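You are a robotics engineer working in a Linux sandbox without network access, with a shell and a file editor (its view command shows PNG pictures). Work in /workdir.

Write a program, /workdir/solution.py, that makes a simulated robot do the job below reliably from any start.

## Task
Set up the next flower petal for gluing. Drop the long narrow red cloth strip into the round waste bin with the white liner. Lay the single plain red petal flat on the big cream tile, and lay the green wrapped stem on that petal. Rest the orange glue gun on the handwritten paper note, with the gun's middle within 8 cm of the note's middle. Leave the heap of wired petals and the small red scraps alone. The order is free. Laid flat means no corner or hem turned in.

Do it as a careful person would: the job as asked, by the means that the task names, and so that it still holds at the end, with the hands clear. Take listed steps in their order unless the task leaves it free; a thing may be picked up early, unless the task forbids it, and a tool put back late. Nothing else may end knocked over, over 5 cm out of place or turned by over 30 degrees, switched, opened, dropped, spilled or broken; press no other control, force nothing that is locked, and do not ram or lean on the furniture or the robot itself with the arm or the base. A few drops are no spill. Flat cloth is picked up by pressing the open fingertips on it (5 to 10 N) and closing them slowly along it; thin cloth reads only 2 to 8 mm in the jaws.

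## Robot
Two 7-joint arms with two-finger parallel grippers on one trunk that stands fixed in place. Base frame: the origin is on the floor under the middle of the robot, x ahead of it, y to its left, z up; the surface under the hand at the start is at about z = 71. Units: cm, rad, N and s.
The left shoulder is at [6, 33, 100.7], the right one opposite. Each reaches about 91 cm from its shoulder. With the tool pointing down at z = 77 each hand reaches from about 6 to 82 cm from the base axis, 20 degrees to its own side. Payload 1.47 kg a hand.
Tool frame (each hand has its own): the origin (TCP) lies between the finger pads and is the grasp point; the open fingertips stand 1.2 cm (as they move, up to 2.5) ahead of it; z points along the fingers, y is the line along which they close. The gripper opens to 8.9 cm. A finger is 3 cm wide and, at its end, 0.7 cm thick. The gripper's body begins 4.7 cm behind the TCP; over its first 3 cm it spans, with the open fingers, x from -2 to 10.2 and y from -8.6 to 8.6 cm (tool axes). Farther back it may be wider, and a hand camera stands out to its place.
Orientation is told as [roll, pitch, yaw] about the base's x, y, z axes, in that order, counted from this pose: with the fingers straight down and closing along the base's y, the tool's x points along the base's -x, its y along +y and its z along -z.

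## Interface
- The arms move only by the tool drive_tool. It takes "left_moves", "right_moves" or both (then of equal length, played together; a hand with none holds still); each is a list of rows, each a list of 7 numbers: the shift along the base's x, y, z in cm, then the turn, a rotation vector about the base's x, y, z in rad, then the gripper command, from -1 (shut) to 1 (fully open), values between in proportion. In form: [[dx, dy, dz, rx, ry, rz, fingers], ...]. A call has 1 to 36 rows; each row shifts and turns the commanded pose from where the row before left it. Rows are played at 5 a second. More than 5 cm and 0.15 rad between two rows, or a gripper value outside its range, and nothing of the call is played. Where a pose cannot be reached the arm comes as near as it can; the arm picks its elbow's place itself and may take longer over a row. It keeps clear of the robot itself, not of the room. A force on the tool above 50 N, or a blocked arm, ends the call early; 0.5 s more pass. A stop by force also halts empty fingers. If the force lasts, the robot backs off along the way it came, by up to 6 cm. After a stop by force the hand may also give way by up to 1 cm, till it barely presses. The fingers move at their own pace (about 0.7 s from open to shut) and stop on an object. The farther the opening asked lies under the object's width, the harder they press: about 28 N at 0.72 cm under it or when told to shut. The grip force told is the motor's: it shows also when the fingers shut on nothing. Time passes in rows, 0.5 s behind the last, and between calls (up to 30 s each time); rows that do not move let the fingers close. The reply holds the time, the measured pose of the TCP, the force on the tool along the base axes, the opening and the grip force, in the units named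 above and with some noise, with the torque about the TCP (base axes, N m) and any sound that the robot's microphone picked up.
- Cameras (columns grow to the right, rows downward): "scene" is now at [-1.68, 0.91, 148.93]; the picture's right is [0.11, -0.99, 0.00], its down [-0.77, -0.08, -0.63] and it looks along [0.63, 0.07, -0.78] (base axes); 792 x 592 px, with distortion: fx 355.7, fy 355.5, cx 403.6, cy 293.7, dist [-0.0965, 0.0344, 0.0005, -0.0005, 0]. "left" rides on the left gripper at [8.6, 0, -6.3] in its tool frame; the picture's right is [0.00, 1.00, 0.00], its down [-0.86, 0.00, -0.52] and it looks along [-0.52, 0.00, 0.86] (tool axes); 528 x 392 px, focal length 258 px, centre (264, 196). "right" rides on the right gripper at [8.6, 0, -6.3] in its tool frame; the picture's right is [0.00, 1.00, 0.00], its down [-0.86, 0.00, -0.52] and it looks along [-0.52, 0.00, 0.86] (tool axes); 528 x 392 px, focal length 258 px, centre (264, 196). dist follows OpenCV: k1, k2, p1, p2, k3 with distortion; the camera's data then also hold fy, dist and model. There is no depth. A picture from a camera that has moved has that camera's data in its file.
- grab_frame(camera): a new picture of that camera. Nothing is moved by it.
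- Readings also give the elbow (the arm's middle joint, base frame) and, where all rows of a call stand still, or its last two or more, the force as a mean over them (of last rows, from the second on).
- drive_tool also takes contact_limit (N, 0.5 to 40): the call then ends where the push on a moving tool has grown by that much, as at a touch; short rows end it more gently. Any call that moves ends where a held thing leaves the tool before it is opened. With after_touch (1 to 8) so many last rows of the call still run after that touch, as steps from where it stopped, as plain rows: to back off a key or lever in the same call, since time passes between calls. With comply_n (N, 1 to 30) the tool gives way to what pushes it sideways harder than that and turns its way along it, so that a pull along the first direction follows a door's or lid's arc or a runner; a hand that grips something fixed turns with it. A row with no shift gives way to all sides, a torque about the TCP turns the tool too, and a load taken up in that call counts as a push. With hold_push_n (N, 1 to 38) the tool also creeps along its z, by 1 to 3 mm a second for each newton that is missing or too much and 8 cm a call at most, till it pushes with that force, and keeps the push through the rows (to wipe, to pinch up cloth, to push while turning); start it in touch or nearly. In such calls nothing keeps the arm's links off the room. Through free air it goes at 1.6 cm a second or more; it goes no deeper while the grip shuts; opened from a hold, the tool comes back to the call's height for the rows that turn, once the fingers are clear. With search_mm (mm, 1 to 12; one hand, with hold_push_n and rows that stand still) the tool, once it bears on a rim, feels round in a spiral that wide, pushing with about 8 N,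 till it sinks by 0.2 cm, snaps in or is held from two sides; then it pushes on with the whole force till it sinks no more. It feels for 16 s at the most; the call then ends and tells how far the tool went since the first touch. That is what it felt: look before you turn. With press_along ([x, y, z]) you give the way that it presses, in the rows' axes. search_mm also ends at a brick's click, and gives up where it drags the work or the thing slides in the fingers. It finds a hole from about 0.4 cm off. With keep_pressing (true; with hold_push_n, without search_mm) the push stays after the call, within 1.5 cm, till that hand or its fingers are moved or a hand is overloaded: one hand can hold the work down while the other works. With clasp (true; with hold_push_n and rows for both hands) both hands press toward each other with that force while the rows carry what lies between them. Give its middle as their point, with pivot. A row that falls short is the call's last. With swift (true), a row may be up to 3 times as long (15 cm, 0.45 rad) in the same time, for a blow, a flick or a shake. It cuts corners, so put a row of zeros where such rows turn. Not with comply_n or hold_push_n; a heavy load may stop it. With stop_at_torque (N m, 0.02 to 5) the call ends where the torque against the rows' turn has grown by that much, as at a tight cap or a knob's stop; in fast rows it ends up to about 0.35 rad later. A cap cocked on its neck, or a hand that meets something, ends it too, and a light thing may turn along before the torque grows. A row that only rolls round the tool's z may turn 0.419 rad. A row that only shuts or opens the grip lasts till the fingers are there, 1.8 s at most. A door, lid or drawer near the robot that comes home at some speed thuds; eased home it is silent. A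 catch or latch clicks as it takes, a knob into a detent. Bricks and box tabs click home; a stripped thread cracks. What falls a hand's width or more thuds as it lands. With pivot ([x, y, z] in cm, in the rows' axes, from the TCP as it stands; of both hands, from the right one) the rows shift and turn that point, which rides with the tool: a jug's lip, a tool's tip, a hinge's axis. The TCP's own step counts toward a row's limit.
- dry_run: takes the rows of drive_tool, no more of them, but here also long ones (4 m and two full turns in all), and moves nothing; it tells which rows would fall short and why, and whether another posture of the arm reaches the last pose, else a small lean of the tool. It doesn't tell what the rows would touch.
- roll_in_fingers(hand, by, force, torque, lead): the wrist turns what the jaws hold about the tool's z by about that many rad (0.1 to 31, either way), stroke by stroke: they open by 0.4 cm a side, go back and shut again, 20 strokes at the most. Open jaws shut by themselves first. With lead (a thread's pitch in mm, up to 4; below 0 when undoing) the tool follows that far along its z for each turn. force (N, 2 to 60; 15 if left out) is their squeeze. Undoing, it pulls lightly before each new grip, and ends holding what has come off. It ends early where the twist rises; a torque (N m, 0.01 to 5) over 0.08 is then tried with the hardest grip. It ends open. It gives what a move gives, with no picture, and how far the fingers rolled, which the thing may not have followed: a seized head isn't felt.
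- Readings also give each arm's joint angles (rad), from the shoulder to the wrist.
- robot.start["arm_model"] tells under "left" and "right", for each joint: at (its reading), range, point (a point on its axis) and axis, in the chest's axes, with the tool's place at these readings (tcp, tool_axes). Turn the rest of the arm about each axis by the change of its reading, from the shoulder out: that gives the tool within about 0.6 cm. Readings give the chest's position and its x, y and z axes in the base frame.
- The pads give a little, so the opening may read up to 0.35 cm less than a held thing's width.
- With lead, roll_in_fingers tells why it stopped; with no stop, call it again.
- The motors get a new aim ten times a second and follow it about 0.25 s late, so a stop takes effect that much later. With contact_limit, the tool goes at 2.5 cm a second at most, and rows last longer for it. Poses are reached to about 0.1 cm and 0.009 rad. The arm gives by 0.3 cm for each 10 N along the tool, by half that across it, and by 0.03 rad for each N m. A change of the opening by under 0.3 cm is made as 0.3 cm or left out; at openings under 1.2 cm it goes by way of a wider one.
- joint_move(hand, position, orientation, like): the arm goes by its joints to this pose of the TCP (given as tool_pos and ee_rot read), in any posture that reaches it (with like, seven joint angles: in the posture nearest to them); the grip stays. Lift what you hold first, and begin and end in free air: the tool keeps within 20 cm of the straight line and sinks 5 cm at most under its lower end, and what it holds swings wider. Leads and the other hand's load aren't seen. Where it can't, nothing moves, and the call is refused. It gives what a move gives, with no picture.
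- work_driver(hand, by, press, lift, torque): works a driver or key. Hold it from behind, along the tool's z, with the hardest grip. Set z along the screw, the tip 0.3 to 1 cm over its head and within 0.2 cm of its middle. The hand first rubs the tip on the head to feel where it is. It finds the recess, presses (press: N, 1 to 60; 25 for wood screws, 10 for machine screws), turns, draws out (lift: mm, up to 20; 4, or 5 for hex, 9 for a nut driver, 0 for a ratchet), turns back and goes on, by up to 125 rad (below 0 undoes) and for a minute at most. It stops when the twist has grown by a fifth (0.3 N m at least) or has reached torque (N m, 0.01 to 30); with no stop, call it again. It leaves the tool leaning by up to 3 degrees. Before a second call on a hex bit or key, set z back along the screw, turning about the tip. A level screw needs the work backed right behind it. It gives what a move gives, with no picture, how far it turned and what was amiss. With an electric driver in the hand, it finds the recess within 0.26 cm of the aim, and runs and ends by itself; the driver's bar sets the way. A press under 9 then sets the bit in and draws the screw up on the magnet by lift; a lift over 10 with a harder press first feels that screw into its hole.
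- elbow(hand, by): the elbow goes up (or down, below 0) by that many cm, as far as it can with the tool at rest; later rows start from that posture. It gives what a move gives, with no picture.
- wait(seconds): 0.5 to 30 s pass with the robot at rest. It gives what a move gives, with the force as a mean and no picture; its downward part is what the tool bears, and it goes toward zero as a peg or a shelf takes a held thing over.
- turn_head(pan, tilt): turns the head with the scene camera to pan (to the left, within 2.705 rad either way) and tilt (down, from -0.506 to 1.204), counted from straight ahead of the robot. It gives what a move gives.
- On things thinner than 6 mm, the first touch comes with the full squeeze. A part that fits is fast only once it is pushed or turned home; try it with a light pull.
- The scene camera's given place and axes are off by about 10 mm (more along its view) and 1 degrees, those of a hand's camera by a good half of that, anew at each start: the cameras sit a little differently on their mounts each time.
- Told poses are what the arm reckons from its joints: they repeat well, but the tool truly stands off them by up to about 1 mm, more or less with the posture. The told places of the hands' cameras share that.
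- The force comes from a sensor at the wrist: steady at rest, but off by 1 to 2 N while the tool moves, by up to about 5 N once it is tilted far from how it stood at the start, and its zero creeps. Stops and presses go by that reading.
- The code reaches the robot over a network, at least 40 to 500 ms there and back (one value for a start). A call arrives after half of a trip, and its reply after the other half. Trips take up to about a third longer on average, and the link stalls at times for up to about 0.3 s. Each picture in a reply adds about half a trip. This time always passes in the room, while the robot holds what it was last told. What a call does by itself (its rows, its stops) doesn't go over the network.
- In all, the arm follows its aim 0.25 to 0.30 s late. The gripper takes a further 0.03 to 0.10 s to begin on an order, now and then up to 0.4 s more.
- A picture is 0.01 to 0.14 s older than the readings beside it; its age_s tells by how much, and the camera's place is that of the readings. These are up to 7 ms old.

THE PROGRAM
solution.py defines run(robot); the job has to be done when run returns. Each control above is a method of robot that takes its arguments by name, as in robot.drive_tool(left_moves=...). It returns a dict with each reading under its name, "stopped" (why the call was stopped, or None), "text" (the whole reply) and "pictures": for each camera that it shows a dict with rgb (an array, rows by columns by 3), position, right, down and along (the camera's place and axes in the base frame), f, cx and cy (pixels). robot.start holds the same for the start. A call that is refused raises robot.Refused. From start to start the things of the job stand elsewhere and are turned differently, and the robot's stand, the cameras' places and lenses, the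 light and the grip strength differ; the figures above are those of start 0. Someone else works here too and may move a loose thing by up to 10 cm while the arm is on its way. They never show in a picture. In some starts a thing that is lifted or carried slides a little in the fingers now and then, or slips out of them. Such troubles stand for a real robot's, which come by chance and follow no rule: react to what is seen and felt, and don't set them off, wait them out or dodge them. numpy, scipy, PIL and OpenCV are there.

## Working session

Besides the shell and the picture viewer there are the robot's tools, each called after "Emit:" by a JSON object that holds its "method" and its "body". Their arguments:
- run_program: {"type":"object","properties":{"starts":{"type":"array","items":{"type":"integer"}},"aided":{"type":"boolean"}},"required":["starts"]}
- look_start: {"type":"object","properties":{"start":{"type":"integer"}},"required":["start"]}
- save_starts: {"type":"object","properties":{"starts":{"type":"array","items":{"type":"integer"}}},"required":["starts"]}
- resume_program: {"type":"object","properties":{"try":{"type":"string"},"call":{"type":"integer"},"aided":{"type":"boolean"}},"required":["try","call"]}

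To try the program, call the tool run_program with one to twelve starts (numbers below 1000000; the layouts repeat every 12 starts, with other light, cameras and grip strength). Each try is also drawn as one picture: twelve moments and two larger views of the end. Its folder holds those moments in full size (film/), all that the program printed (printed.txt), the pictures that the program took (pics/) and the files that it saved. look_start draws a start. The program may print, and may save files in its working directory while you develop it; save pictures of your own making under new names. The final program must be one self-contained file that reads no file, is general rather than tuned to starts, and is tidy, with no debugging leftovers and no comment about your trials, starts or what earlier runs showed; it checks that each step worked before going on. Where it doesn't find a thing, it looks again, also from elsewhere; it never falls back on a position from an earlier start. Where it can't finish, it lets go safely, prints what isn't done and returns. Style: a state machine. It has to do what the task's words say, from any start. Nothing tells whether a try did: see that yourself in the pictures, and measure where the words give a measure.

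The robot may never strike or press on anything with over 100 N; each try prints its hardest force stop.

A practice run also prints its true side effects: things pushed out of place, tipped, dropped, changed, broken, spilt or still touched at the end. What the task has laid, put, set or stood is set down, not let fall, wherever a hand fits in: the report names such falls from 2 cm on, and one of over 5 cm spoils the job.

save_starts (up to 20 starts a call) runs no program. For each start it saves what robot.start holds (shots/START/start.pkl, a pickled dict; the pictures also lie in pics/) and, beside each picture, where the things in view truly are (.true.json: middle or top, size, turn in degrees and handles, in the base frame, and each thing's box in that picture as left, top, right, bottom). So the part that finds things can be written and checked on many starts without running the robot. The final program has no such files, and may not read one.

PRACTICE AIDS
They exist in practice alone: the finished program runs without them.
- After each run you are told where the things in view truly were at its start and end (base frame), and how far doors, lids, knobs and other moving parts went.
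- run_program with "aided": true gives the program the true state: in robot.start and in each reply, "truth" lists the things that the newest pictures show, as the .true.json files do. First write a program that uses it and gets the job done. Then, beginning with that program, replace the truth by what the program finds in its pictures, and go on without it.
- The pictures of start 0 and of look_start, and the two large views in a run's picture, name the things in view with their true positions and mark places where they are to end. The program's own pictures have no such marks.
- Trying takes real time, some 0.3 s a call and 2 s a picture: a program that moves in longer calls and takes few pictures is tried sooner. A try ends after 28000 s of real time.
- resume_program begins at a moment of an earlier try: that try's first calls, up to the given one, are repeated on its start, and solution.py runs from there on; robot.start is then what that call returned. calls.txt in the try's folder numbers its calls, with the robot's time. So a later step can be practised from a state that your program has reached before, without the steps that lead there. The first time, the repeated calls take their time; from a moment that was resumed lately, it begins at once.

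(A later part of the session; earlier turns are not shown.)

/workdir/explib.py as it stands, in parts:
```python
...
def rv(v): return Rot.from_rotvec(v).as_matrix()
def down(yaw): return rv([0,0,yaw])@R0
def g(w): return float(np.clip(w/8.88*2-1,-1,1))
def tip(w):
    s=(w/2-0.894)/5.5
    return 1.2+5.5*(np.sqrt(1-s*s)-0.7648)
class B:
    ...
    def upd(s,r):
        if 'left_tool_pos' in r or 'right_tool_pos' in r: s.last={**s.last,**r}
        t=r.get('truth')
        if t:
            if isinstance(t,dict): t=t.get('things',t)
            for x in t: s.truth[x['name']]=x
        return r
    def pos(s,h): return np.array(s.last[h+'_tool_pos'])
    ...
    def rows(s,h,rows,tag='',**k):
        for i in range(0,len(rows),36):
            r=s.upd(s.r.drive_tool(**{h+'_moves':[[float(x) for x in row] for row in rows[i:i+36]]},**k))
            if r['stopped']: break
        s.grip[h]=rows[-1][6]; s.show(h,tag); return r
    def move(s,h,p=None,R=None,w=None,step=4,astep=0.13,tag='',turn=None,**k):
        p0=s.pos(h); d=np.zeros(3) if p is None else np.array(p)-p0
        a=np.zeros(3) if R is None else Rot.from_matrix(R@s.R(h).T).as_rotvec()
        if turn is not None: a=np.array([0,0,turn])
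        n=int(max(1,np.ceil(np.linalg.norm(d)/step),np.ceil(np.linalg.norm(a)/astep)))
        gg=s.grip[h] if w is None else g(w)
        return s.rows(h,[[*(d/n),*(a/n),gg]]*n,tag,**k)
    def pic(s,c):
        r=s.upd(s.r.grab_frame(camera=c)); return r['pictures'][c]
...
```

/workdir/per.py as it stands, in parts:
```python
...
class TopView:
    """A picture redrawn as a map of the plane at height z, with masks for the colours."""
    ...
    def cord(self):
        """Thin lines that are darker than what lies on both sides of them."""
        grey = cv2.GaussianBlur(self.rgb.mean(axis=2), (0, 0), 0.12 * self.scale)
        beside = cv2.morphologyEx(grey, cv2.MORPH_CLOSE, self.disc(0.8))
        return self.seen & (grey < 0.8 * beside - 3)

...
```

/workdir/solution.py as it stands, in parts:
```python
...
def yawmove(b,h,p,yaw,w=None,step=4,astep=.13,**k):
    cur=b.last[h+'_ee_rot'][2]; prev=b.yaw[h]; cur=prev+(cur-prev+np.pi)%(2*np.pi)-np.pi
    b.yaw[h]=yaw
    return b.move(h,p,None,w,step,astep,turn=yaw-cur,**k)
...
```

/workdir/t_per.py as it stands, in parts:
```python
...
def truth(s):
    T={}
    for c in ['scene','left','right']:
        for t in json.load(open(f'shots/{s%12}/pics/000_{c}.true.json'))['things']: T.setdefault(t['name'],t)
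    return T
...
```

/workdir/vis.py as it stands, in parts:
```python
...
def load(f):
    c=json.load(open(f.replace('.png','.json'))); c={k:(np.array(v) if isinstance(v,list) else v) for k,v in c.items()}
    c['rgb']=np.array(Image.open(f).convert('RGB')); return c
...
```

```bash
cd /workdir && cat explib.py e4.py vis.py mont2.py ortho_runs.py
```

```text
import numpy as np, cv2, pickle
from scipy.spatial.transform import Rotation as Rot
np.set_printoptions(precision=2,suppress=True,linewidth=200)
R0=np.diag([-1.,1,-1])
def rv(v): return Rot.from_rotvec(v).as_matrix()
def down(yaw): return rv([0,0,yaw])@R0
def g(w): return float(np.clip(w/8.88*2-1,-1,1))
def tip(w):
    s=(w/2-0.894)/5.5
    return 1.2+5.5*(np.sqrt(1-s*s)-0.7648)
class B:
    def __init__(s,robot):
        s.r=robot; s.last=robot.start; s.truth={}; s.upd(robot.start); s.grip={h:g(robot.start[h+'_finger_gap']) for h in('left','right')}
    def upd(s,r):
        if 'left_tool_pos' in r or 'right_tool_pos' in r: s.last={**s.last,**r}
        t=r.get('truth')
        if t:
            if isinstance(t,dict): t=t.get('things',t)
            for x in t: s.truth[x['name']]=x
        return r
    def pos(s,h): return np.array(s.last[h+'_tool_pos'])
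    def R(s,h): return Rot.from_euler('xyz',s.last[h+'_ee_rot']).as_matrix()@R0
    def show(s,h,tag=''):
        r=s.last
        print(tag,h,'t',r['time'],'p',r[h+'_tool_pos'],'rot',r[h+'_ee_rot'],'F',r[h+'_contact_force'],'M',r[h+'_moment'],'gap',r[h+'_finger_gap'],'gf',r[h+'_grasp_force'],'q',r[h+'_joint angles'],'stop',r.get('stopped'))
    def rows(s,h,rows,tag='',**k):
        for i in range(0,len(rows),36):
            r=s.upd(s.r.drive_tool(**{h+'_moves':[[float(x) for x in row] for row in rows[i:i+36]]},**k))
            if r['stopped']: break
        s.grip[h]=rows[-1][6]; s.show(h,tag); return r
    def move(s,h,p=None,R=None,w=None,step=4,astep=0.13,tag='',turn=None,**k):
        p0=s.pos(h); d=np.zeros(3) if p is None else np.array(p)-p0
        a=np.zeros(3) if R is None else Rot.from_matrix(R@s.R(h).T).as_rotvec()
        if turn is not None: a=np.array([0,0,turn])
        n=int(max(1,np.ceil(np.linalg.norm(d)/step),np.ceil(np.linalg.norm(a)/astep)))
        gg=s.grip[h] if w is None else g(w)
        return s.rows(h,[[*(d/n),*(a/n),gg]]*n,tag,**k)
    def pic(s,c):
        r=s.upd(s.r.grab_frame(camera=c)); return r['pictures'][c]
    def C(s,n): return np.array(s.truth[n].get('centre',s.truth[n].get('top')))
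def yawmove(b,h,p,yaw,w=None,step=4,astep=.13,**k):
    cur=b.last[h+'_ee_rot'][2]; prev=b.yaw[h]; cur=prev+(cur-prev+np.pi)%(2*np.pi)-np.pi
    b.yaw[h]=yaw
    return b.move(h,p,None,w,step,astep,turn=yaw-cur,**k)
def park(b,h):
    s=1 if h=='left' else -1
    b.upd(b.r.joint_move(hand=h,position=[42,37*s,102],orientation=[0,0,s*np.pi/2],like=[-.11,-.3,0,2.15,0,1.3,-1.68])); b.yaw[h]=s*np.pi/2
    print('park',h,b.last['time'],b.last[h+'_joint angles'])
def r2(a): return np.array([[np.cos(a),-np.sin(a)],[np.sin(a),np.cos(a)]])
def run(robot):
    b=B(robot); b.yaw={'left':0,'right':0}
    b.show=lambda h,tag='': tag and print(tag,b.last[h+'_tool_pos'],'F',b.last[h+'_contact_force'],'M',b.last[h+'_moment'],b.last[h+'_finger_gap'],b.last[h+'_grasp_force'],str(b.last.get('stopped'))[:30])
    park(b,'left'); park(b,'right')
    robot.turn_head(pan=0,tilt=0.95); b.pic('scene')
    gun=b.C('hot glue gun'); ps=np.radians(b.truth['hot glue gun']['yaw']); note=b.C('handwritten note'); T=b.C('work tile'); bn=b.C('waste bin'); stem=b.C('wrapped flower stem')
    G=np.array([-4.3,3.3]); E=np.array([-4.35,9]); best=None
    S=np.array([[x,-4.25] for x in np.arange(-24,7,1.)])
    for d in np.radians(np.arange(-90,91,5)):
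        for o in [(0,0)]+[(3.5*np.cos(a),3.5*np.sin(a)) for a in np.arange(8)*np.pi/4]:
            c=note[:2]+o; P=c+S@r2(ps+d).T
            if (P[:,0]<21).any() or ((P[:,0]>T[0]-27)&(P[:,1]>T[1]-43)).any() or (np.linalg.norm(P-bn[:2],axis=1)<12.5).any() or ((P[:,0]>T[0]-30)&(P[:,1]<T[1]-67)).any(): continue
            pl=T[:2]+[21,-12]; nat=np.angle(complex(*(c-pl))/complex(*(gun[:2]-pl)))
            cost=abs(d-nat)*10+.5*np.linalg.norm(o)+.2*np.linalg.norm(c-gun[:2])
            if best is None or cost<best[0]: best=(cost,d,c)
    _,d,c=best
    yaw=ps+np.pi/2; yaw+=np.pi*np.round((-2.8-yaw-d/2)/np.pi)
    gp=gun[:2]+r2(ps)@G; fp=c+r2(ps+d)@G
    print('turn',round(np.degrees(d)),'to',c,'yaw',round(yaw,2))
    for y in (-np.pi/2,-1.5*np.pi):
        yawmove(b,'right',[*gun[:2],89],y); b.pic('right')
    yawmove(b,'right',[*gp,87],yaw,w=5.6); b.pic('right')
    b.move('right',[*gp,77.5]); b.pic('right')
    b.move('right',[*gp,71.5+2.5],step=.5,contact_limit=4)
    b.rows('right',[[0]*6+[g(3.8)]]+[[0]*6+[-1]]*2)
    b.move('right',[*gp,88],step=1.5,tag='lift'); b.pic('right'); b.pic('scene'); t=b.truth['hot glue gun']; print('  held',t['centre'],t['yaw'],t['tilt'],t['foot_top_z'])
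    yawmove(b,'right',[*fp,88],yaw+d,step=1.5,astep=.07,tag='over'); b.pic('right'); b.pic('scene'); b.move('right',[*fp,76],step=1.5)
    b.move('right',[*fp,73],step=.4,contact_limit=4,tag='set')
    b.rows('right',[[0]*6+[g(5)]]*2)
    b.move('right',[*fp,88],step=2); b.pic('right')
    park(b,'right'); b.pic('scene')
    t=b.truth['wrapped flower stem']; print('  stem moved',b.C('wrapped flower stem')-stem)
    a=np.radians(t['yaw']); a+=np.pi*np.round((2.8-a)/np.pi)
    yawmove(b,'left',[*t['centre'][:2],90],a); b.pic('left')
    yawmove(b,'left',[*b.C('plain petal')[:2],90],np.pi); b.pic('left')
    yawmove(b,'left',[T[0]-14,T[1]-6,95],np.pi/2); b.pic('left')
import numpy as np, cv2, json
from PIL import Image
def load(f):
    c=json.load(open(f.replace('.png','.json'))); c={k:(np.array(v) if isinstance(v,list) else v) for k,v in c.items()}
    c['rgb']=np.array(Image.open(f).convert('RGB')); return c
def project(c,P):
    d=P-c['position']; z=d@c['along']; x=d@c['right']/z; y=d@c['down']/z
    if 'dist' in c:
        k1,k2,p1,p2,k3=c['dist']; r=x*x+y*y; s=1+r*(k1+r*(k2+r*k3))
        x,y=x*s+2*p1*x*y+p2*(r+2*x*x), y*s+p1*(r+2*y*y)+2*p2*x*y
    return c['cx']+c['f']*x, c['cy']+c.get('fy',c['f'])*y
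import sys,glob,os
from PIL import Image, ImageDraw
# usage: mont2.py cols width path-glob[:x0,y0,x1,y1] ...
cols=int(sys.argv[1]); W=int(sys.argv[2]); H=W*392//528
items=[]
for it in sys.argv[3:]:
    n,_,box=it.partition(':')
    items+=[(f,box) for f in sorted(glob.glob(n)) if f.endswith(('png','jpg'))]
im=Image.new('RGB',(cols*W,((len(items)+cols-1)//cols)*H))
for i,(f,box) in enumerate(items):
    a=Image.open(f).convert('RGB')
    if box: a=a.crop(tuple(map(int,box.split(','))))
    a=a.resize((W,H),Image.LANCZOS); ImageDraw.Draw(a).text((3,3),f.replace('runs/','').replace('pics/',''),fill=(255,255,0))
    im.paste(a,((i%cols)*W,(i//cols)*H))
im.save('/workdir/tmp/m.png')
import sys,glob
from vis import *
# ortho_runs.py cols file...
cols=int(sys.argv[1]); ims=[]
for f in sys.argv[2:]:
    c=load(f); S=4.0
    y,x=np.meshgrid(np.arange(20,-60,-1/S),np.arange(90,10,-1/S))
    P=np.dstack([x,y,71.5+0*x]); u,v=project(c,P)
    im=cv2.remap(c['rgb'],u.astype('f4'),v.astype('f4'),cv2.INTER_CUBIC)
    im=np.clip(255*(im/255.)**0.65,0,255).astype('u1'); cv2.putText(im,f.replace('runs/','').replace('pics/',''),(5,14),0,.45,(255,255,0),1)
    ims.append(im)
while len(ims)%cols: ims.append(ims[0]*0)
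Image.fromarray(np.vstack([np.hstack(ims[i:i+cols]) for i in range(0,len(ims),cols)])).save('tmp/m.png')
```

View /workdir/start0/pics/000_scene.png

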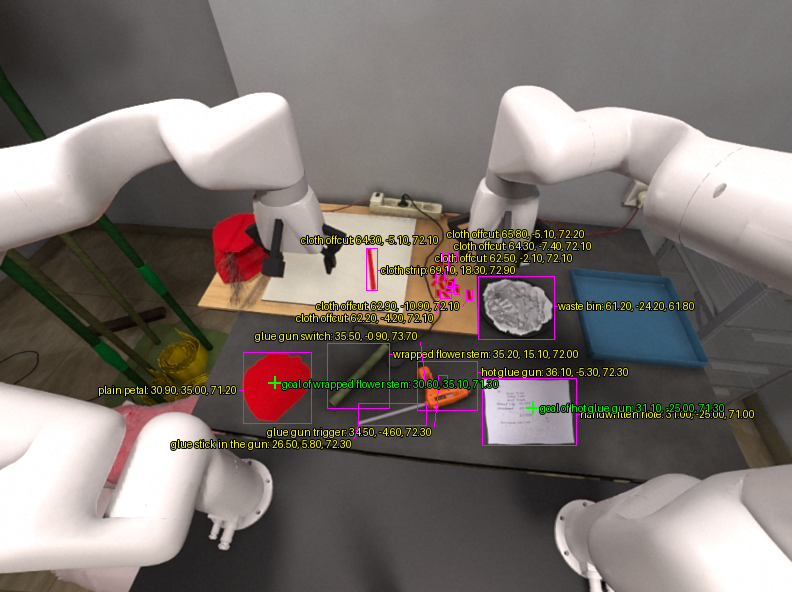

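```bash
cd /workdir && cat > t_mask.py <<'EOF'
import glob,sys
from per import *
from vis import load
from PIL import Image
fs=[sorted(glob.glob(d+'/pics/*scene.png'))[1] for d in sorted(glob.glob('runs/00[45]_start*'))]
ims=[]
for f in fs[:6]:
    v=TopView(load(f),(14,-62),(108,62),72,4)
    a=np.clip(v.rgb,0,255).astype('u1'); m=np.zeros_like(a)
    m[v.coloured]=(60,60,160); m[v.pale]=(255,255,255); m[v.red]=(255,0,0); m[v.orange]=(255,160,0); m[v.green]=(0,200,0); m[v.cord()]=(255,0,255)
    o=lambda x: np.ascontiguousarray(x.transpose(1,0,2)[::-1,::-1])
    ims.append(np.hstack([o(a),o(m)]))
Image.fromarray(np.vstack([np.hstack(ims[i:i+2]) for i in range(0,6,2)])).save('tmp/m.png')
EOF
python3 t_mask.py
```

```text
(no output)
```

View /workdir/tmp/m.png

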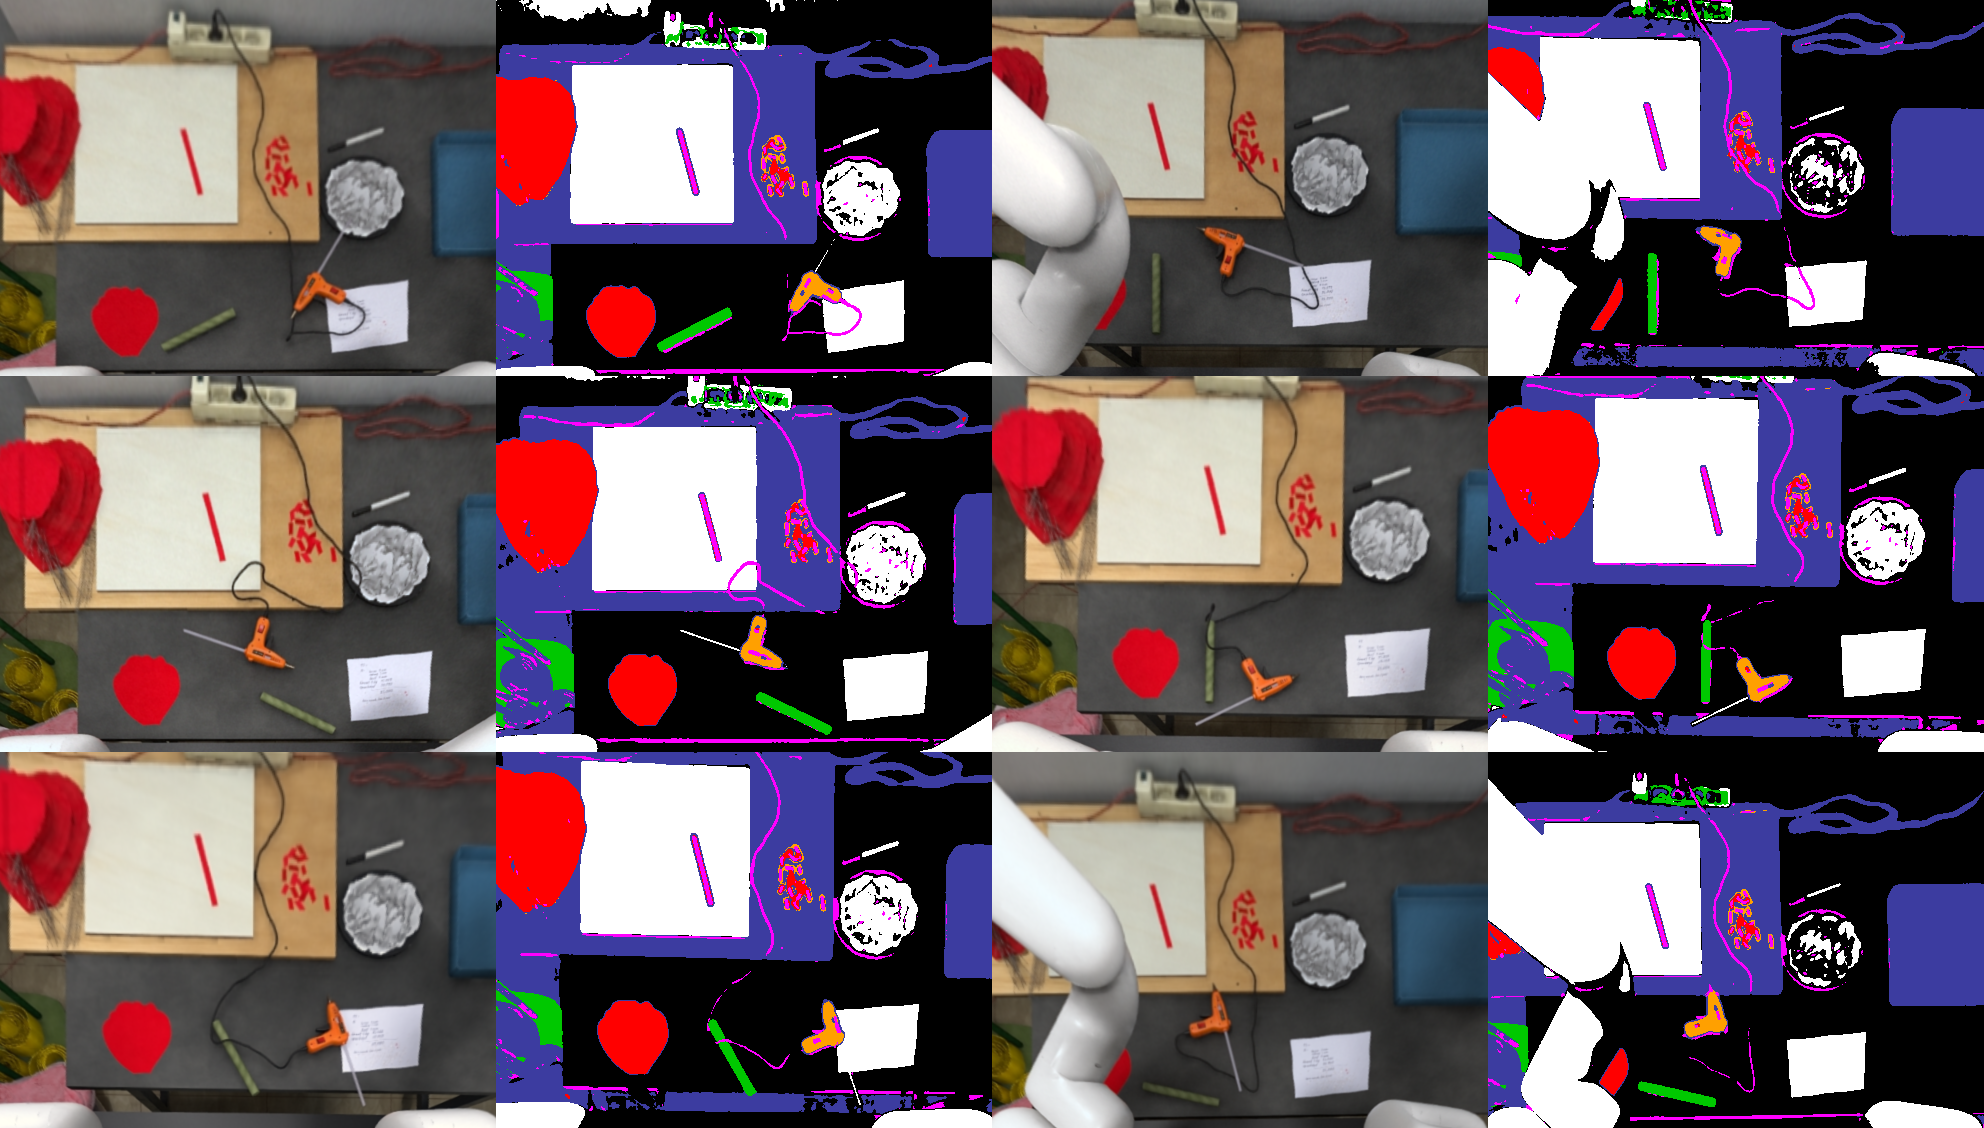

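```bash
cd /workdir && python3 - <<'EOF'
import json,numpy as np
for s in range(12):
    T={}
    for c in ['scene','left','right']:
        for t in json.load(open(f'shots/{s}/pics/000_{c}.true.json'))['things']: T.setdefault(t['name'],t)
    C=lambda n: np.array(T[n].get('centre',T[n].get('top')))[:2] if n in T else np.array([np.nan]*2)
    st=C('cloth strip'); 
    print(s,'T',C('work tile'),'strip L %.0f R %.0f'%(np.hypot(*(st-[6,33])),np.hypot(*(st-[6,-33]))),'bin L %.0f R %.0f'%(np.hypot(*(C('waste bin')-[6,33])),np.hypot(*(C('waste bin')-[6,-33]))),'gun',C('hot glue gun'),T['hot glue gun']['yaw'],'stem',C('wrapped flower stem'),T['wrapped flower stem']['yaw'],'note',C('handwritten note'))
print(list(T))
print(T['cloth strip'])
EOF
cat > e5.py <<'EOF'
def lean(az,t): return rv(t*np.array([np.sin(az),-np.cos(az),0]))
def pinch(b,h,w,press=7):
    b.rows(h,[[0,0,-.15,0,0,0,g(w)]]*25,'touch',contact_limit=3)
    b.rows(h,[[0]*6+[g(w)]]*6,'press',hold_push_n=press,press_along=[0,0,-1])
    b.rows(h,[[0]*6+[g(x)] for x in np.arange(w-.4,1.1,-.4)]+[[0]*6+[-1]]*3,'close',hold_push_n=press,press_along=[0,0,-1])
def run(robot):
    b=B(robot); b.yaw={'left':0,'right':0}
    b.show=lambda h,tag='': tag and print(tag,b.last[h+'_tool_pos'],b.last[h+'_ee_rot'],'F',b.last[h+'_contact_force'],b.last[h+'_finger_gap'],b.last[h+'_grasp_force'],str(b.last.get('stopped'))[:30])
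    for h,s in (('left',1),('right',-1)):
        b.upd(b.r.joint_move(hand=h,position=[42,37*s,102],orientation=[0,0,s*np.pi/2],like=[-.1,-.4,0,2.27,0,1.26,-1.68])); b.yaw[h]=s*np.pi/2
    robot.turn_head(pan=0,tilt=0.95); b.pic('scene')
    c=b.C('cloth strip'); d=np.array([np.cos(.26),np.sin(.26)]); h='right'; sh=np.array([6,-33])
    p=c[:2]-5*d; r=np.linalg.norm(p-sh); az=np.arctan2(*(p-sh)[::-1]); t=float(np.clip((r-68)/22,0,.8)); la=(az+.26)/2
    print('r',r,'tilt',t)
    yaw=la-np.pi; w=3.5
    yawmove(b,h,[55,-5,90],yaw,w=w)
    R=lean(la,t)@down(yaw); print(R[:,2])
    corner=R@np.array([-1.5 if t>0 else 0,0,tip(w)])
    tcp=np.array([*p,72.8])-corner
    b.move(h,tcp+[-3,-2,9],R,tag='hover'); b.pic(h)
    b.move(h,tcp+[0,0,1.5],R,tag='low'); b.pic(h)
    pinch(b,h,w); b.pic(h)
    b.move(h,b.pos(h)+[-3,-2,14],R,step=1.5,tag='lift'); b.pic(h); b.pic('scene'); print(b.truth['cloth strip'])
    b.move(h,[55,-5,92],down(yaw),step=2,tag='back')
    bn=b.C('waste bin')
    b.move(h,[*bn[:2],92],step=2,tag='over'); b.pic(h); b.pic('scene')
    b.move(h,[*bn[:2],77],step=2,tag='down'); b.pic(h)
    b.rows(h,[[0]*6+[g(5)]]*5); b.pic(h)
    b.move(h,[*bn[:2],88],step=2,tag='up'); b.pic(h)
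EOF
cat explib.py e5.py > solution.py
```

```text
0 T [73.8 27. ] strip L 65 R 81 bin L 79 R 56 gun [36.1 -5.3] -66.0 stem [35.2 15.1] 149.0 note [ 31. -25.]
1 T [73.8 22. ] strip L 66 R 78 bin L 83 R 55 gun [ 33.3 -18. ] 149.0 stem [27.6 11.8] -63.0 note [ 31.2 -30.4]
2 T [78.8 27. ] strip L 70 R 85 bin L 83 R 61 gun [45.5  4.6] 71.0 stem [35. 19.] 0.0 note [ 36. -25.]
3 T [73.8 17. ] strip L 68 R 75 bin L 87 R 55 gun [41.2 -6.8] -109.0 stem [ 24.  -12.1] 64.0 note [ 31. -35.]
4 T [78.8 17. ] strip L 72 R 80 bin L 90 R 60 gun [ 34.2 -20.3] 130.0 stem [29.   5.9] -129.0 note [ 36. -35.]
5 T [78.8 17. ] strip L 72 R 80 bin L 90 R 60 gun [ 28.7 -18.8] -77.0 stem [46.8 27.2] -86.0 note [ 36. -35.]
6 T [83.8 22. ] strip L 76 R 86 bin L 90 R 65 gun [ 45.  -11.1] -19.0 stem [38.3  8.8] -155.0 note [ 41. -30.]
7 T [78.8 17. ] strip L 72 R 80 bin L 90 R 60 gun [33.5 -5.7] -63.0 stem [35.  9.] 0.0 note [ 36. -35.]
8 T [78.8 17. ] strip L 72 R 80 bin L 90 R 60 gun [ 38.4 -19. ] 19.0 stem [30.  1.] 30.0 note [ 36. -35.]
9 T [73.8 27. ] strip L 65 R 81 bin L 79 R 56 gun [44.7  8.1] 13.0 stem [23.4 13.8] 76.0 note [ 31. -25.]
10 T [73.8 22. ] strip L 66 R 78 bin L 83 R 55 gun [31.1 -7.2] 87.0 stem [36.7 11.4] -121.0 note [ 31. -30.]
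11 T [78.8 27. ] strip L 70 R 85 bin L 83 R 61 gun [30.5  9.6] 92.0 stem [35.4 21.7] 18.0 note [ 36. -25.]
['cloth strip', 'waste bin', 'plain petal', 'work tile', 'wrapped flower stem', 'hot glue gun', 'handwritten note', 'glue stick in the gun', 'glue gun cord', 'glue gun switch', 'glue gun trigger', 'cloth offcut']
{'name': 'cloth strip', 'centre': [74.1, 18.2, 72.9], 'corners': [[82.6, 19.7, 72.8], [82.2, 21.2, 72.9], [65.6, 16.8, 72.8], [66.0, 15.4, 72.7]], 'top_z': 73.1, 'own_corners': [[82.2, 21.2, 72.9], [65.6, 16.8, 72.8], [66.0, 15.4, 72.7], [82.6, 19.7, 72.8]], 'lies_open': 1.0, 'box': [356, 223, 368, 263]}
```

Emit:
{"method": "run_program", "body": {"starts": [0,6,9], "aided": true}}

```text
start 0: the program crashed; ended at 7 s after 4 calls; force stops 0; side effects: none; picture: runs/006_start0/film.png
truly, at the start (base frame, cm): cloth strip middle [69.1, 18.3, 72.9], its own corners [[77.2, 21.2, 72.9], [60.6, 16.8, 72.8], [61.0, 15.4, 72.7], [77.6, 19.7, 72.8]], 100% lying open; waste bin middle [61.2, -24.2, 61.8], turned -90.0 degrees; plain petal middle [30.9, 35.0, 71.2], its own corners [[24.2, 39.7, 71.0], [21.7, 32.0, 71.0], [35.8, 28.3, 71.0], [38.0, 39.8, 71.0]], 100% lying open; work tile top [73.8, 27.0, 72.7], turned -90.0 degrees; wrapped flower stem middle [35.2, 15.1, 72.0], turned 149.0 degrees; hot glue gun middle [36.1, -5.3, 72.3], turned -66.0 degrees; handwritten note middle [31.0, -25.0, 71.0], its own corners [[22.5, -15.5, 71.0], [24.4, -34.5, 71.0], [39.7, -35.6, 71.0], [37.7, -14.5, 71.0]], 100% lying open; glue gun switch middle [35.5, -0.9, 73.7], turned to 12.0 degrees (shut -12.0, open 12.0); glue gun trigger middle [34.5, -4.6, 72.3], turned to -0.0 degrees (shut 0.0, open 22.0); cloth offcut middle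 [62.9, -10.9, 72.1], its own corners [[61.1, -11.6, 72.0], [64.6, -11.2, 72.0], [64.7, -10.1, 72.0], [61.2, -10.5, 72.0]], 100% lying open; cloth offcut middle [62.2, -4.2, 72.1], its own corners [[61.1, -5.8, 72.0], [63.4, -4.2, 72.1], [63.3, -2.7, 72.0], [61.0, -4.3, 72.0]], 100% lying open; cloth offcut middle [62.5, -2.1, 72.1], its own corners [[61.0, -2.9, 72.0], [63.8, -2.5, 72.1], [63.9, -1.2, 72.0], [61.1, -1.7, 72.0]], 100% lying open; cloth offcut middle [64.3, -7.4, 72.1], its own corners [[63.7, -8.3, 72.0], [65.9, -7.5, 72.1], [65.0, -6.5, 72.1], [62.8, -7.3, 72.0]], 100% lying open; cloth offcut middle [64.3, -5.1, 72.1], its own corners [[63.1, -5.3, 72.1], [65.6, -6.5, 72.2], [65.5, -4.9, 72.2], [63.0, -3.7, 72.0]], 100% lying open; cloth offcut middle [65.8, -5.1, 72.2], its own corners [[64.5, -5.7, 72.2], [66.7, -5.7, 72.2], [67.2, -4.5, 72.2], [65.0, -4.5, 72.2]], 100% lying open; glue stick in the gun middle [26.5, 5.8, 72.3], slid to 0.0 (shut 0.0, open 9.0)
truly, at the end (base frame, cm): cloth strip middle [69.1, 18.3, 72.9], its own corners [[77.2, 21.2, 72.9], [60.6, 16.8, 72.8], [61.0, 15.4, 72.7], [77.6, 19.7, 72.8]], 100% lying open; waste bin middle [61.2, -24.2, 61.8], turned -90.0 degrees; plain petal middle [30.9, 35.0, 71.2], its own corners [[24.2, 39.7, 71.0], [21.7, 32.0, 71.0], [35.8, 28.3, 71.0], [38.0, 39.8, 71.0]], 100% lying open; work tile top [73.8, 27.0, 72.7], turned -90.0 degrees; wrapped flower stem middle [35.2, 15.1, 72.0], turned 149.0 degrees; hot glue gun middle [36.1, -5.3, 72.3], turned -66.0 degrees; handwritten note middle [31.0, -25.0, 71.0], its own corners [[22.5, -15.5, 71.0], [24.4, -34.5, 71.0], [39.7, -35.6, 71.0], [37.7, -14.5, 71.0]], 100% lying open; stem wire middle [60.3, 48.2, 72.1], turned -4.0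 degrees; stem wire middle [60.0, 49.1, 72.1], turned -5.0 degrees; stem wire middle [60.3, 48.8, 72.1], turned -5.0 degrees; stem wire middle [59.0, 50.6, 72.1], turned -7.0 degrees; stem wire middle [58.9, 50.9, 72.1], turned -7.0 degrees; stem wire middle [61.1, 47.9, 72.1], turned -4.0 degrees; stem wire middle [60.0, 50.0, 72.1], turned -6.0 degrees; stem wire middle [59.2, 51.2, 72.1], turned -7.0 degrees; stem wire middle [61.1, 48.5, 72.1], turned -4.0 degrees
truly, parts that move: glue gun switch turns from -12 (shut) to 12 (open) degrees: 12 at the start, 12 to 12 on the way, 12 at the end; glue gun trigger turns from 0 (shut) to 22 (open) degrees: -0 at the start, -0 to -0 on the way, -0 at the end; glue stick in the gun slides from 0 (shut) to 90 (open) mm: 0 at the start, 0 to 0 on the way, 0 at the end
r 76.78948886844114 tilt 0.3995222212927791
Traceback (most recent call last):
  File "solution.py", line 56, in run
    yawmove(b,h,[55,-5,90],yaw,w=w)
    ^^^^^^^
NameError: name 'yawmove' is not defined

start 6: the program crashed; ended at 6 s after 4 calls; force stops 0; side effects: none; picture: runs/006_start6/film.png
truly, at the start (base frame, cm): cloth strip middle [79.1, 13.2, 72.9], its own corners [[87.2, 16.2, 72.9], [70.6, 11.8, 72.8], [71.0, 10.4, 72.7], [87.6, 14.7, 72.8]], 100% lying open; waste bin middle [71.2, -29.2, 61.8], turned -90.0 degrees; plain petal middle [40.9, 30.0, 71.2], its own corners [[34.2, 34.7, 71.0], [31.7, 27.0, 71.0], [45.8, 23.3, 71.0], [48.0, 34.8, 71.0]], 100% lying open; work tile top [83.8, 22.0, 72.7], turned -90.0 degrees; wrapped flower stem middle [38.3, 8.8, 72.0], turned -155.0 degrees; hot glue gun middle [45.0, -11.1, 72.3], turned -19.0 degrees; handwritten note middle [41.0, -30.0, 71.0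], its own corners [[32.4, -20.5, 71.0], [34.4, -39.5, 71.0], [49.7, -40.6, 71.0], [47.7, -19.5, 71.0]], 100% lying open; glue gun switch middle [41.3, -8.6, 73.7], turned to 12.0 degrees (shut -12.0, open 12.0); glue gun trigger middle [43.4, -11.9, 72.3], turned to -0.0 degrees (shut 0.0, open 22.0); glue stick in the gun middle [30.3, -10.8, 72.3], slid to 0.0 (shut 0.0, open 9.0); stem wire middle [70.3, 43.2, 72.1], turned -4.0 degrees; stem wire middle [70.0, 44.1, 72.1], turned -5.0 degrees; stem wire middle [70.3, 43.8, 72.1], turned -5.0 degrees; stem wire middle [69.0, 45.6, 72.1], turned -7.0 degrees; stem wire middle [71.1, 43.5, 72.1], turned -4.0 degrees; stem wire middle [68.9, 45.9, 72.1], turned -7.0 degrees
truly, at the end (base frame, cm): cloth strip middle [79.1, 13.2, 72.9], its own corners [[87.2, 16.2, 72.9], [70.6, 11.8, 72.8], [71.0, 10.4, 72.7], [87.6, 14.7, 72.8]], 100% lying open; waste bin middle [71.2, -29.2, 61.8], turned -90.0 degrees; plain petal middle [40.9, 30.0, 71.2], its own corners [[34.2, 34.7, 71.0], [31.7, 27.0, 71.0], [45.8, 23.3, 71.0], [48.0, 34.8, 71.0]], 100% lying open; work tile top [83.8, 22.0, 72.7], turned -90.0 degrees; wrapped flower stem middle [38.3, 8.8, 72.0], turned -155.0 degrees; hot glue gun middle [45.0, -11.1, 72.3], turned -19.0 degrees; handwritten note middle [41.0, -30.0, 71.0], its own corners [[32.4, -20.5, 71.0], [34.4, -39.5, 71.0], [49.7, -40.6, 71.0], [47.7, -19.5, 71.0]], 100% lying open; glue gun trigger middle [43.4, -11.9, 72.3], turned to -0.0 degrees (shut 0.0, open 22.0); glue gun switch middle [41.3, -8.6, 73.7], turned to 12.0 degrees (shut -12.0, open 12.0); stem wire middle [68.9, 45.9, 72.1], turned -7.0 degrees; stem wire middle [69.0, 45.6, 72.1], turned -7.0 degrees; glue stick in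 the gun middle [30.3, -10.8, 72.3], slid to 0.0 (shut 0.0, open 9.0); stem wire middle [69.2, 46.2, 72.1], turned -7.0 degrees; stem wire middle [70.0, 44.1, 72.1], turned -5.0 degrees; stem wire middle [70.3, 43.2, 72.1], turned -4.0 degrees; stem wire middle [70.3, 43.8, 72.1], turned -5.0 degrees
truly, parts that move: glue gun switch turns from -12 (shut) to 12 (open) degrees: 12 at the start, 12 to 12 on the way, 12 at the end; glue gun trigger turns from 0 (shut) to 22 (open) degrees: -0 at the start, -0 to -0 on the way, -0 at the end; glue stick in the gun slides from 0 (shut) to 90 (open) mm: 0 at the start, 0 to 0 on the way, 0 at the end
r 81.71809904182486 tilt 0.6235499564465844
Traceback (most recent call last):
  File "solution.py", line 56, in run
    yawmove(b,h,[55,-5,90],yaw,w=w)
    ^^^^^^^
NameError: name 'yawmove' is not defined

start 9: the program crashed; ended at 9 s after 4 calls; force stops 0; side effects: none; picture: runs/006_start9/film.png
truly, at the start (base frame, cm): cloth strip middle [69.1, 18.2, 72.9], its own corners [[77.2, 21.2, 72.9], [60.6, 16.8, 72.8], [61.0, 15.4, 72.7], [77.6, 19.7, 72.8]], 100% lying open; waste bin middle [61.2, -24.2, 61.8], turned -90.0 degrees; plain petal middle [30.9, 35.0, 71.2], its own corners [[24.2, 39.7, 71.0], [21.7, 32.0, 71.0], [35.8, 28.3, 71.0], [38.0, 39.8, 71.0]], 100% lying open; work tile top [73.8, 27.0, 72.7], turned -90.0 degrees; wrapped flower stem middle [23.4, 13.8, 72.0], turned 76.0 degrees; hot glue gun middle [44.7, 8.1, 72.4], turned 13.0 degrees; handwritten note middle [31.0, -25.0, 71.0], its own corners [[22.5, -15.5, 71.0], [24.4, -34.5, 71.0], [39.7, -35.6, 71.0], [37.7, -14.5, 71.0]], 100% lying open; stem wire middle [60.3, 48.2, 72.1], turned -4.0 degrees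; stem wire middle [61.1, 47.9, 72.1], turned -4.0 degrees; stem wire middle [60.3, 48.8, 72.1], turned -5.0 degrees; stem wire middle [60.0, 49.1, 72.1], turned -5.0 degrees; stem wire middle [61.1, 48.5, 72.1], turned -4.0 degrees; stem wire middle [60.6, 49.4, 72.1], turned -6.0 degrees; stem wire middle [60.6, 49.7, 72.1], turned -6.0 degrees; stem wire middle [60.0, 50.0, 72.1], turned -6.0 degrees; stem wire middle [59.0, 50.6, 72.1], turned -7.0 degrees
truly, at the end (base frame, cm): cloth strip middle [69.1, 18.2, 72.9], its own corners [[77.2, 21.2, 72.9], [60.6, 16.8, 72.8], [61.0, 15.4, 72.7], [77.6, 19.7, 72.8]], 100% lying open; waste bin middle [61.2, -24.2, 61.8], turned -90.0 degrees; plain petal middle [30.9, 35.0, 71.2], its own corners [[24.2, 39.7, 71.0], [21.7, 32.0, 71.0], [35.8, 28.3, 71.0], [38.0, 39.8, 71.0]], 100% lying open; work tile top [73.8, 27.0, 72.7], turned -90.0 degrees; wrapped flower stem middle [23.4, 13.8, 72.0], turned 76.0 degrees; hot glue gun middle [44.7, 8.1, 72.4], turned 13.0 degrees; handwritten note middle [31.0, -25.0, 71.0], its own corners [[22.5, -15.5, 71.0], [24.4, -34.5, 71.0], [39.7, -35.6, 71.0], [37.7, -14.5, 71.0]], 100% lying open; stem wire middle [60.3, 48.2, 72.1], turned -4.0 degrees; stem wire middle [60.0, 49.1, 72.1], turned -5.0 degrees; stem wire middle [60.3, 48.8, 72.1], turned -5.0 degrees; stem wire middle [59.0, 50.6, 72.1], turned -7.0 degrees; stem wire middle [58.9, 50.9, 72.1], turned -7.0 degrees; stem wire middle [61.1, 47.9, 72.1], turned -4.0 degrees; stem wire middle [60.0, 50.0, 72.1], turned -6.0 degrees; stem wire middle [59.2, 51.2, 72.1], turned -7.0 degrees; stem wire middle [61.1, 48.5, 72.1], turned -4.0 degrees
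truly, parts that move: glue gun switch turns from -12 (shut) to 12 (open) degrees: 12 at the start, 12 to 12 on the way, 12 at the end; glue gun trigger turns from 0 (shut) to 22 (open) degrees: -0 at the start, -0 to -0 on the way, -0 at the end; glue stick in the gun slides from 0 (shut) to 90 (open) mm: -0 at the start, -0 to -0 on the way, -0 at the end
r 76.7243943034309 tilt 0.3965633774286772
Traceback (most recent call last):
  File "solution.py", line 56, in run
    yawmove(b,h,[55,-5,90],yaw,w=w)
    ^^^^^^^
NameError: name 'yawmove' is not defined
```

```bash
cd /workdir && head -4 e4.py >> explib.py && cat explib.py e5.py > solution.py && (python3 -m pyflakes solution.py 2>&1 | head -3); cat > lint.py <<'EOF'
import ast,sys,builtins,symtable
src=open(sys.argv[1]).read(); top=symtable.symtable(src,'x','exec')
defined={s.get_name() for s in top.get_symbols() if s.is_assigned() or s.is_imported() or s.is_namespace()}|set(dir(builtins))
used=set()
def walk(t):
    for s in t.get_symbols():
        if s.is_referenced() and (s.is_global() or t is top):
            used.add(s.get_name())
            if s.get_name() not in defined: print('undefined',s.get_name(),'in',t.get_name())
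        if t is not top and t.get_type()=='function' and s.is_local() and not s.is_referenced() and not s.is_parameter() and not s.get_name().startswith('_') and not any(s.get_name() in c.get_identifiers() for c in t.get_children()): print('unused local',s.get_name(),'in',t.get_name())
    for c in t.get_children(): walk(c)
walk(top)
print('unused globals',sorted(s.get_name() for s in top.get_symbols() if s.get_name() not in used and s.get_name()!='run'))
tree=ast.parse(src); attrs={n.attr for n in ast.walk(tree) if isinstance(n,ast.Attribute) and isinstance(n.ctx,ast.Load)}
print('unused methods',[f.name for c in tree.body if isinstance(c,ast.ClassDef) for f in c.body if isinstance(f,ast.FunctionDef) and f.name not in attrs and not f.name.startswith('__')])
print('long lines',[i+1 for i,l in enumerate(src.split('\n')) if len(l)>100][:20])
EOF
python3 lint.py solution.py
```

```text
python3.13: No module named pyflakes
unused globals ['cv2', 'pickle']
unused methods []
long lines [13, 25, 28, 49, 52, 54, 57, 67]
```

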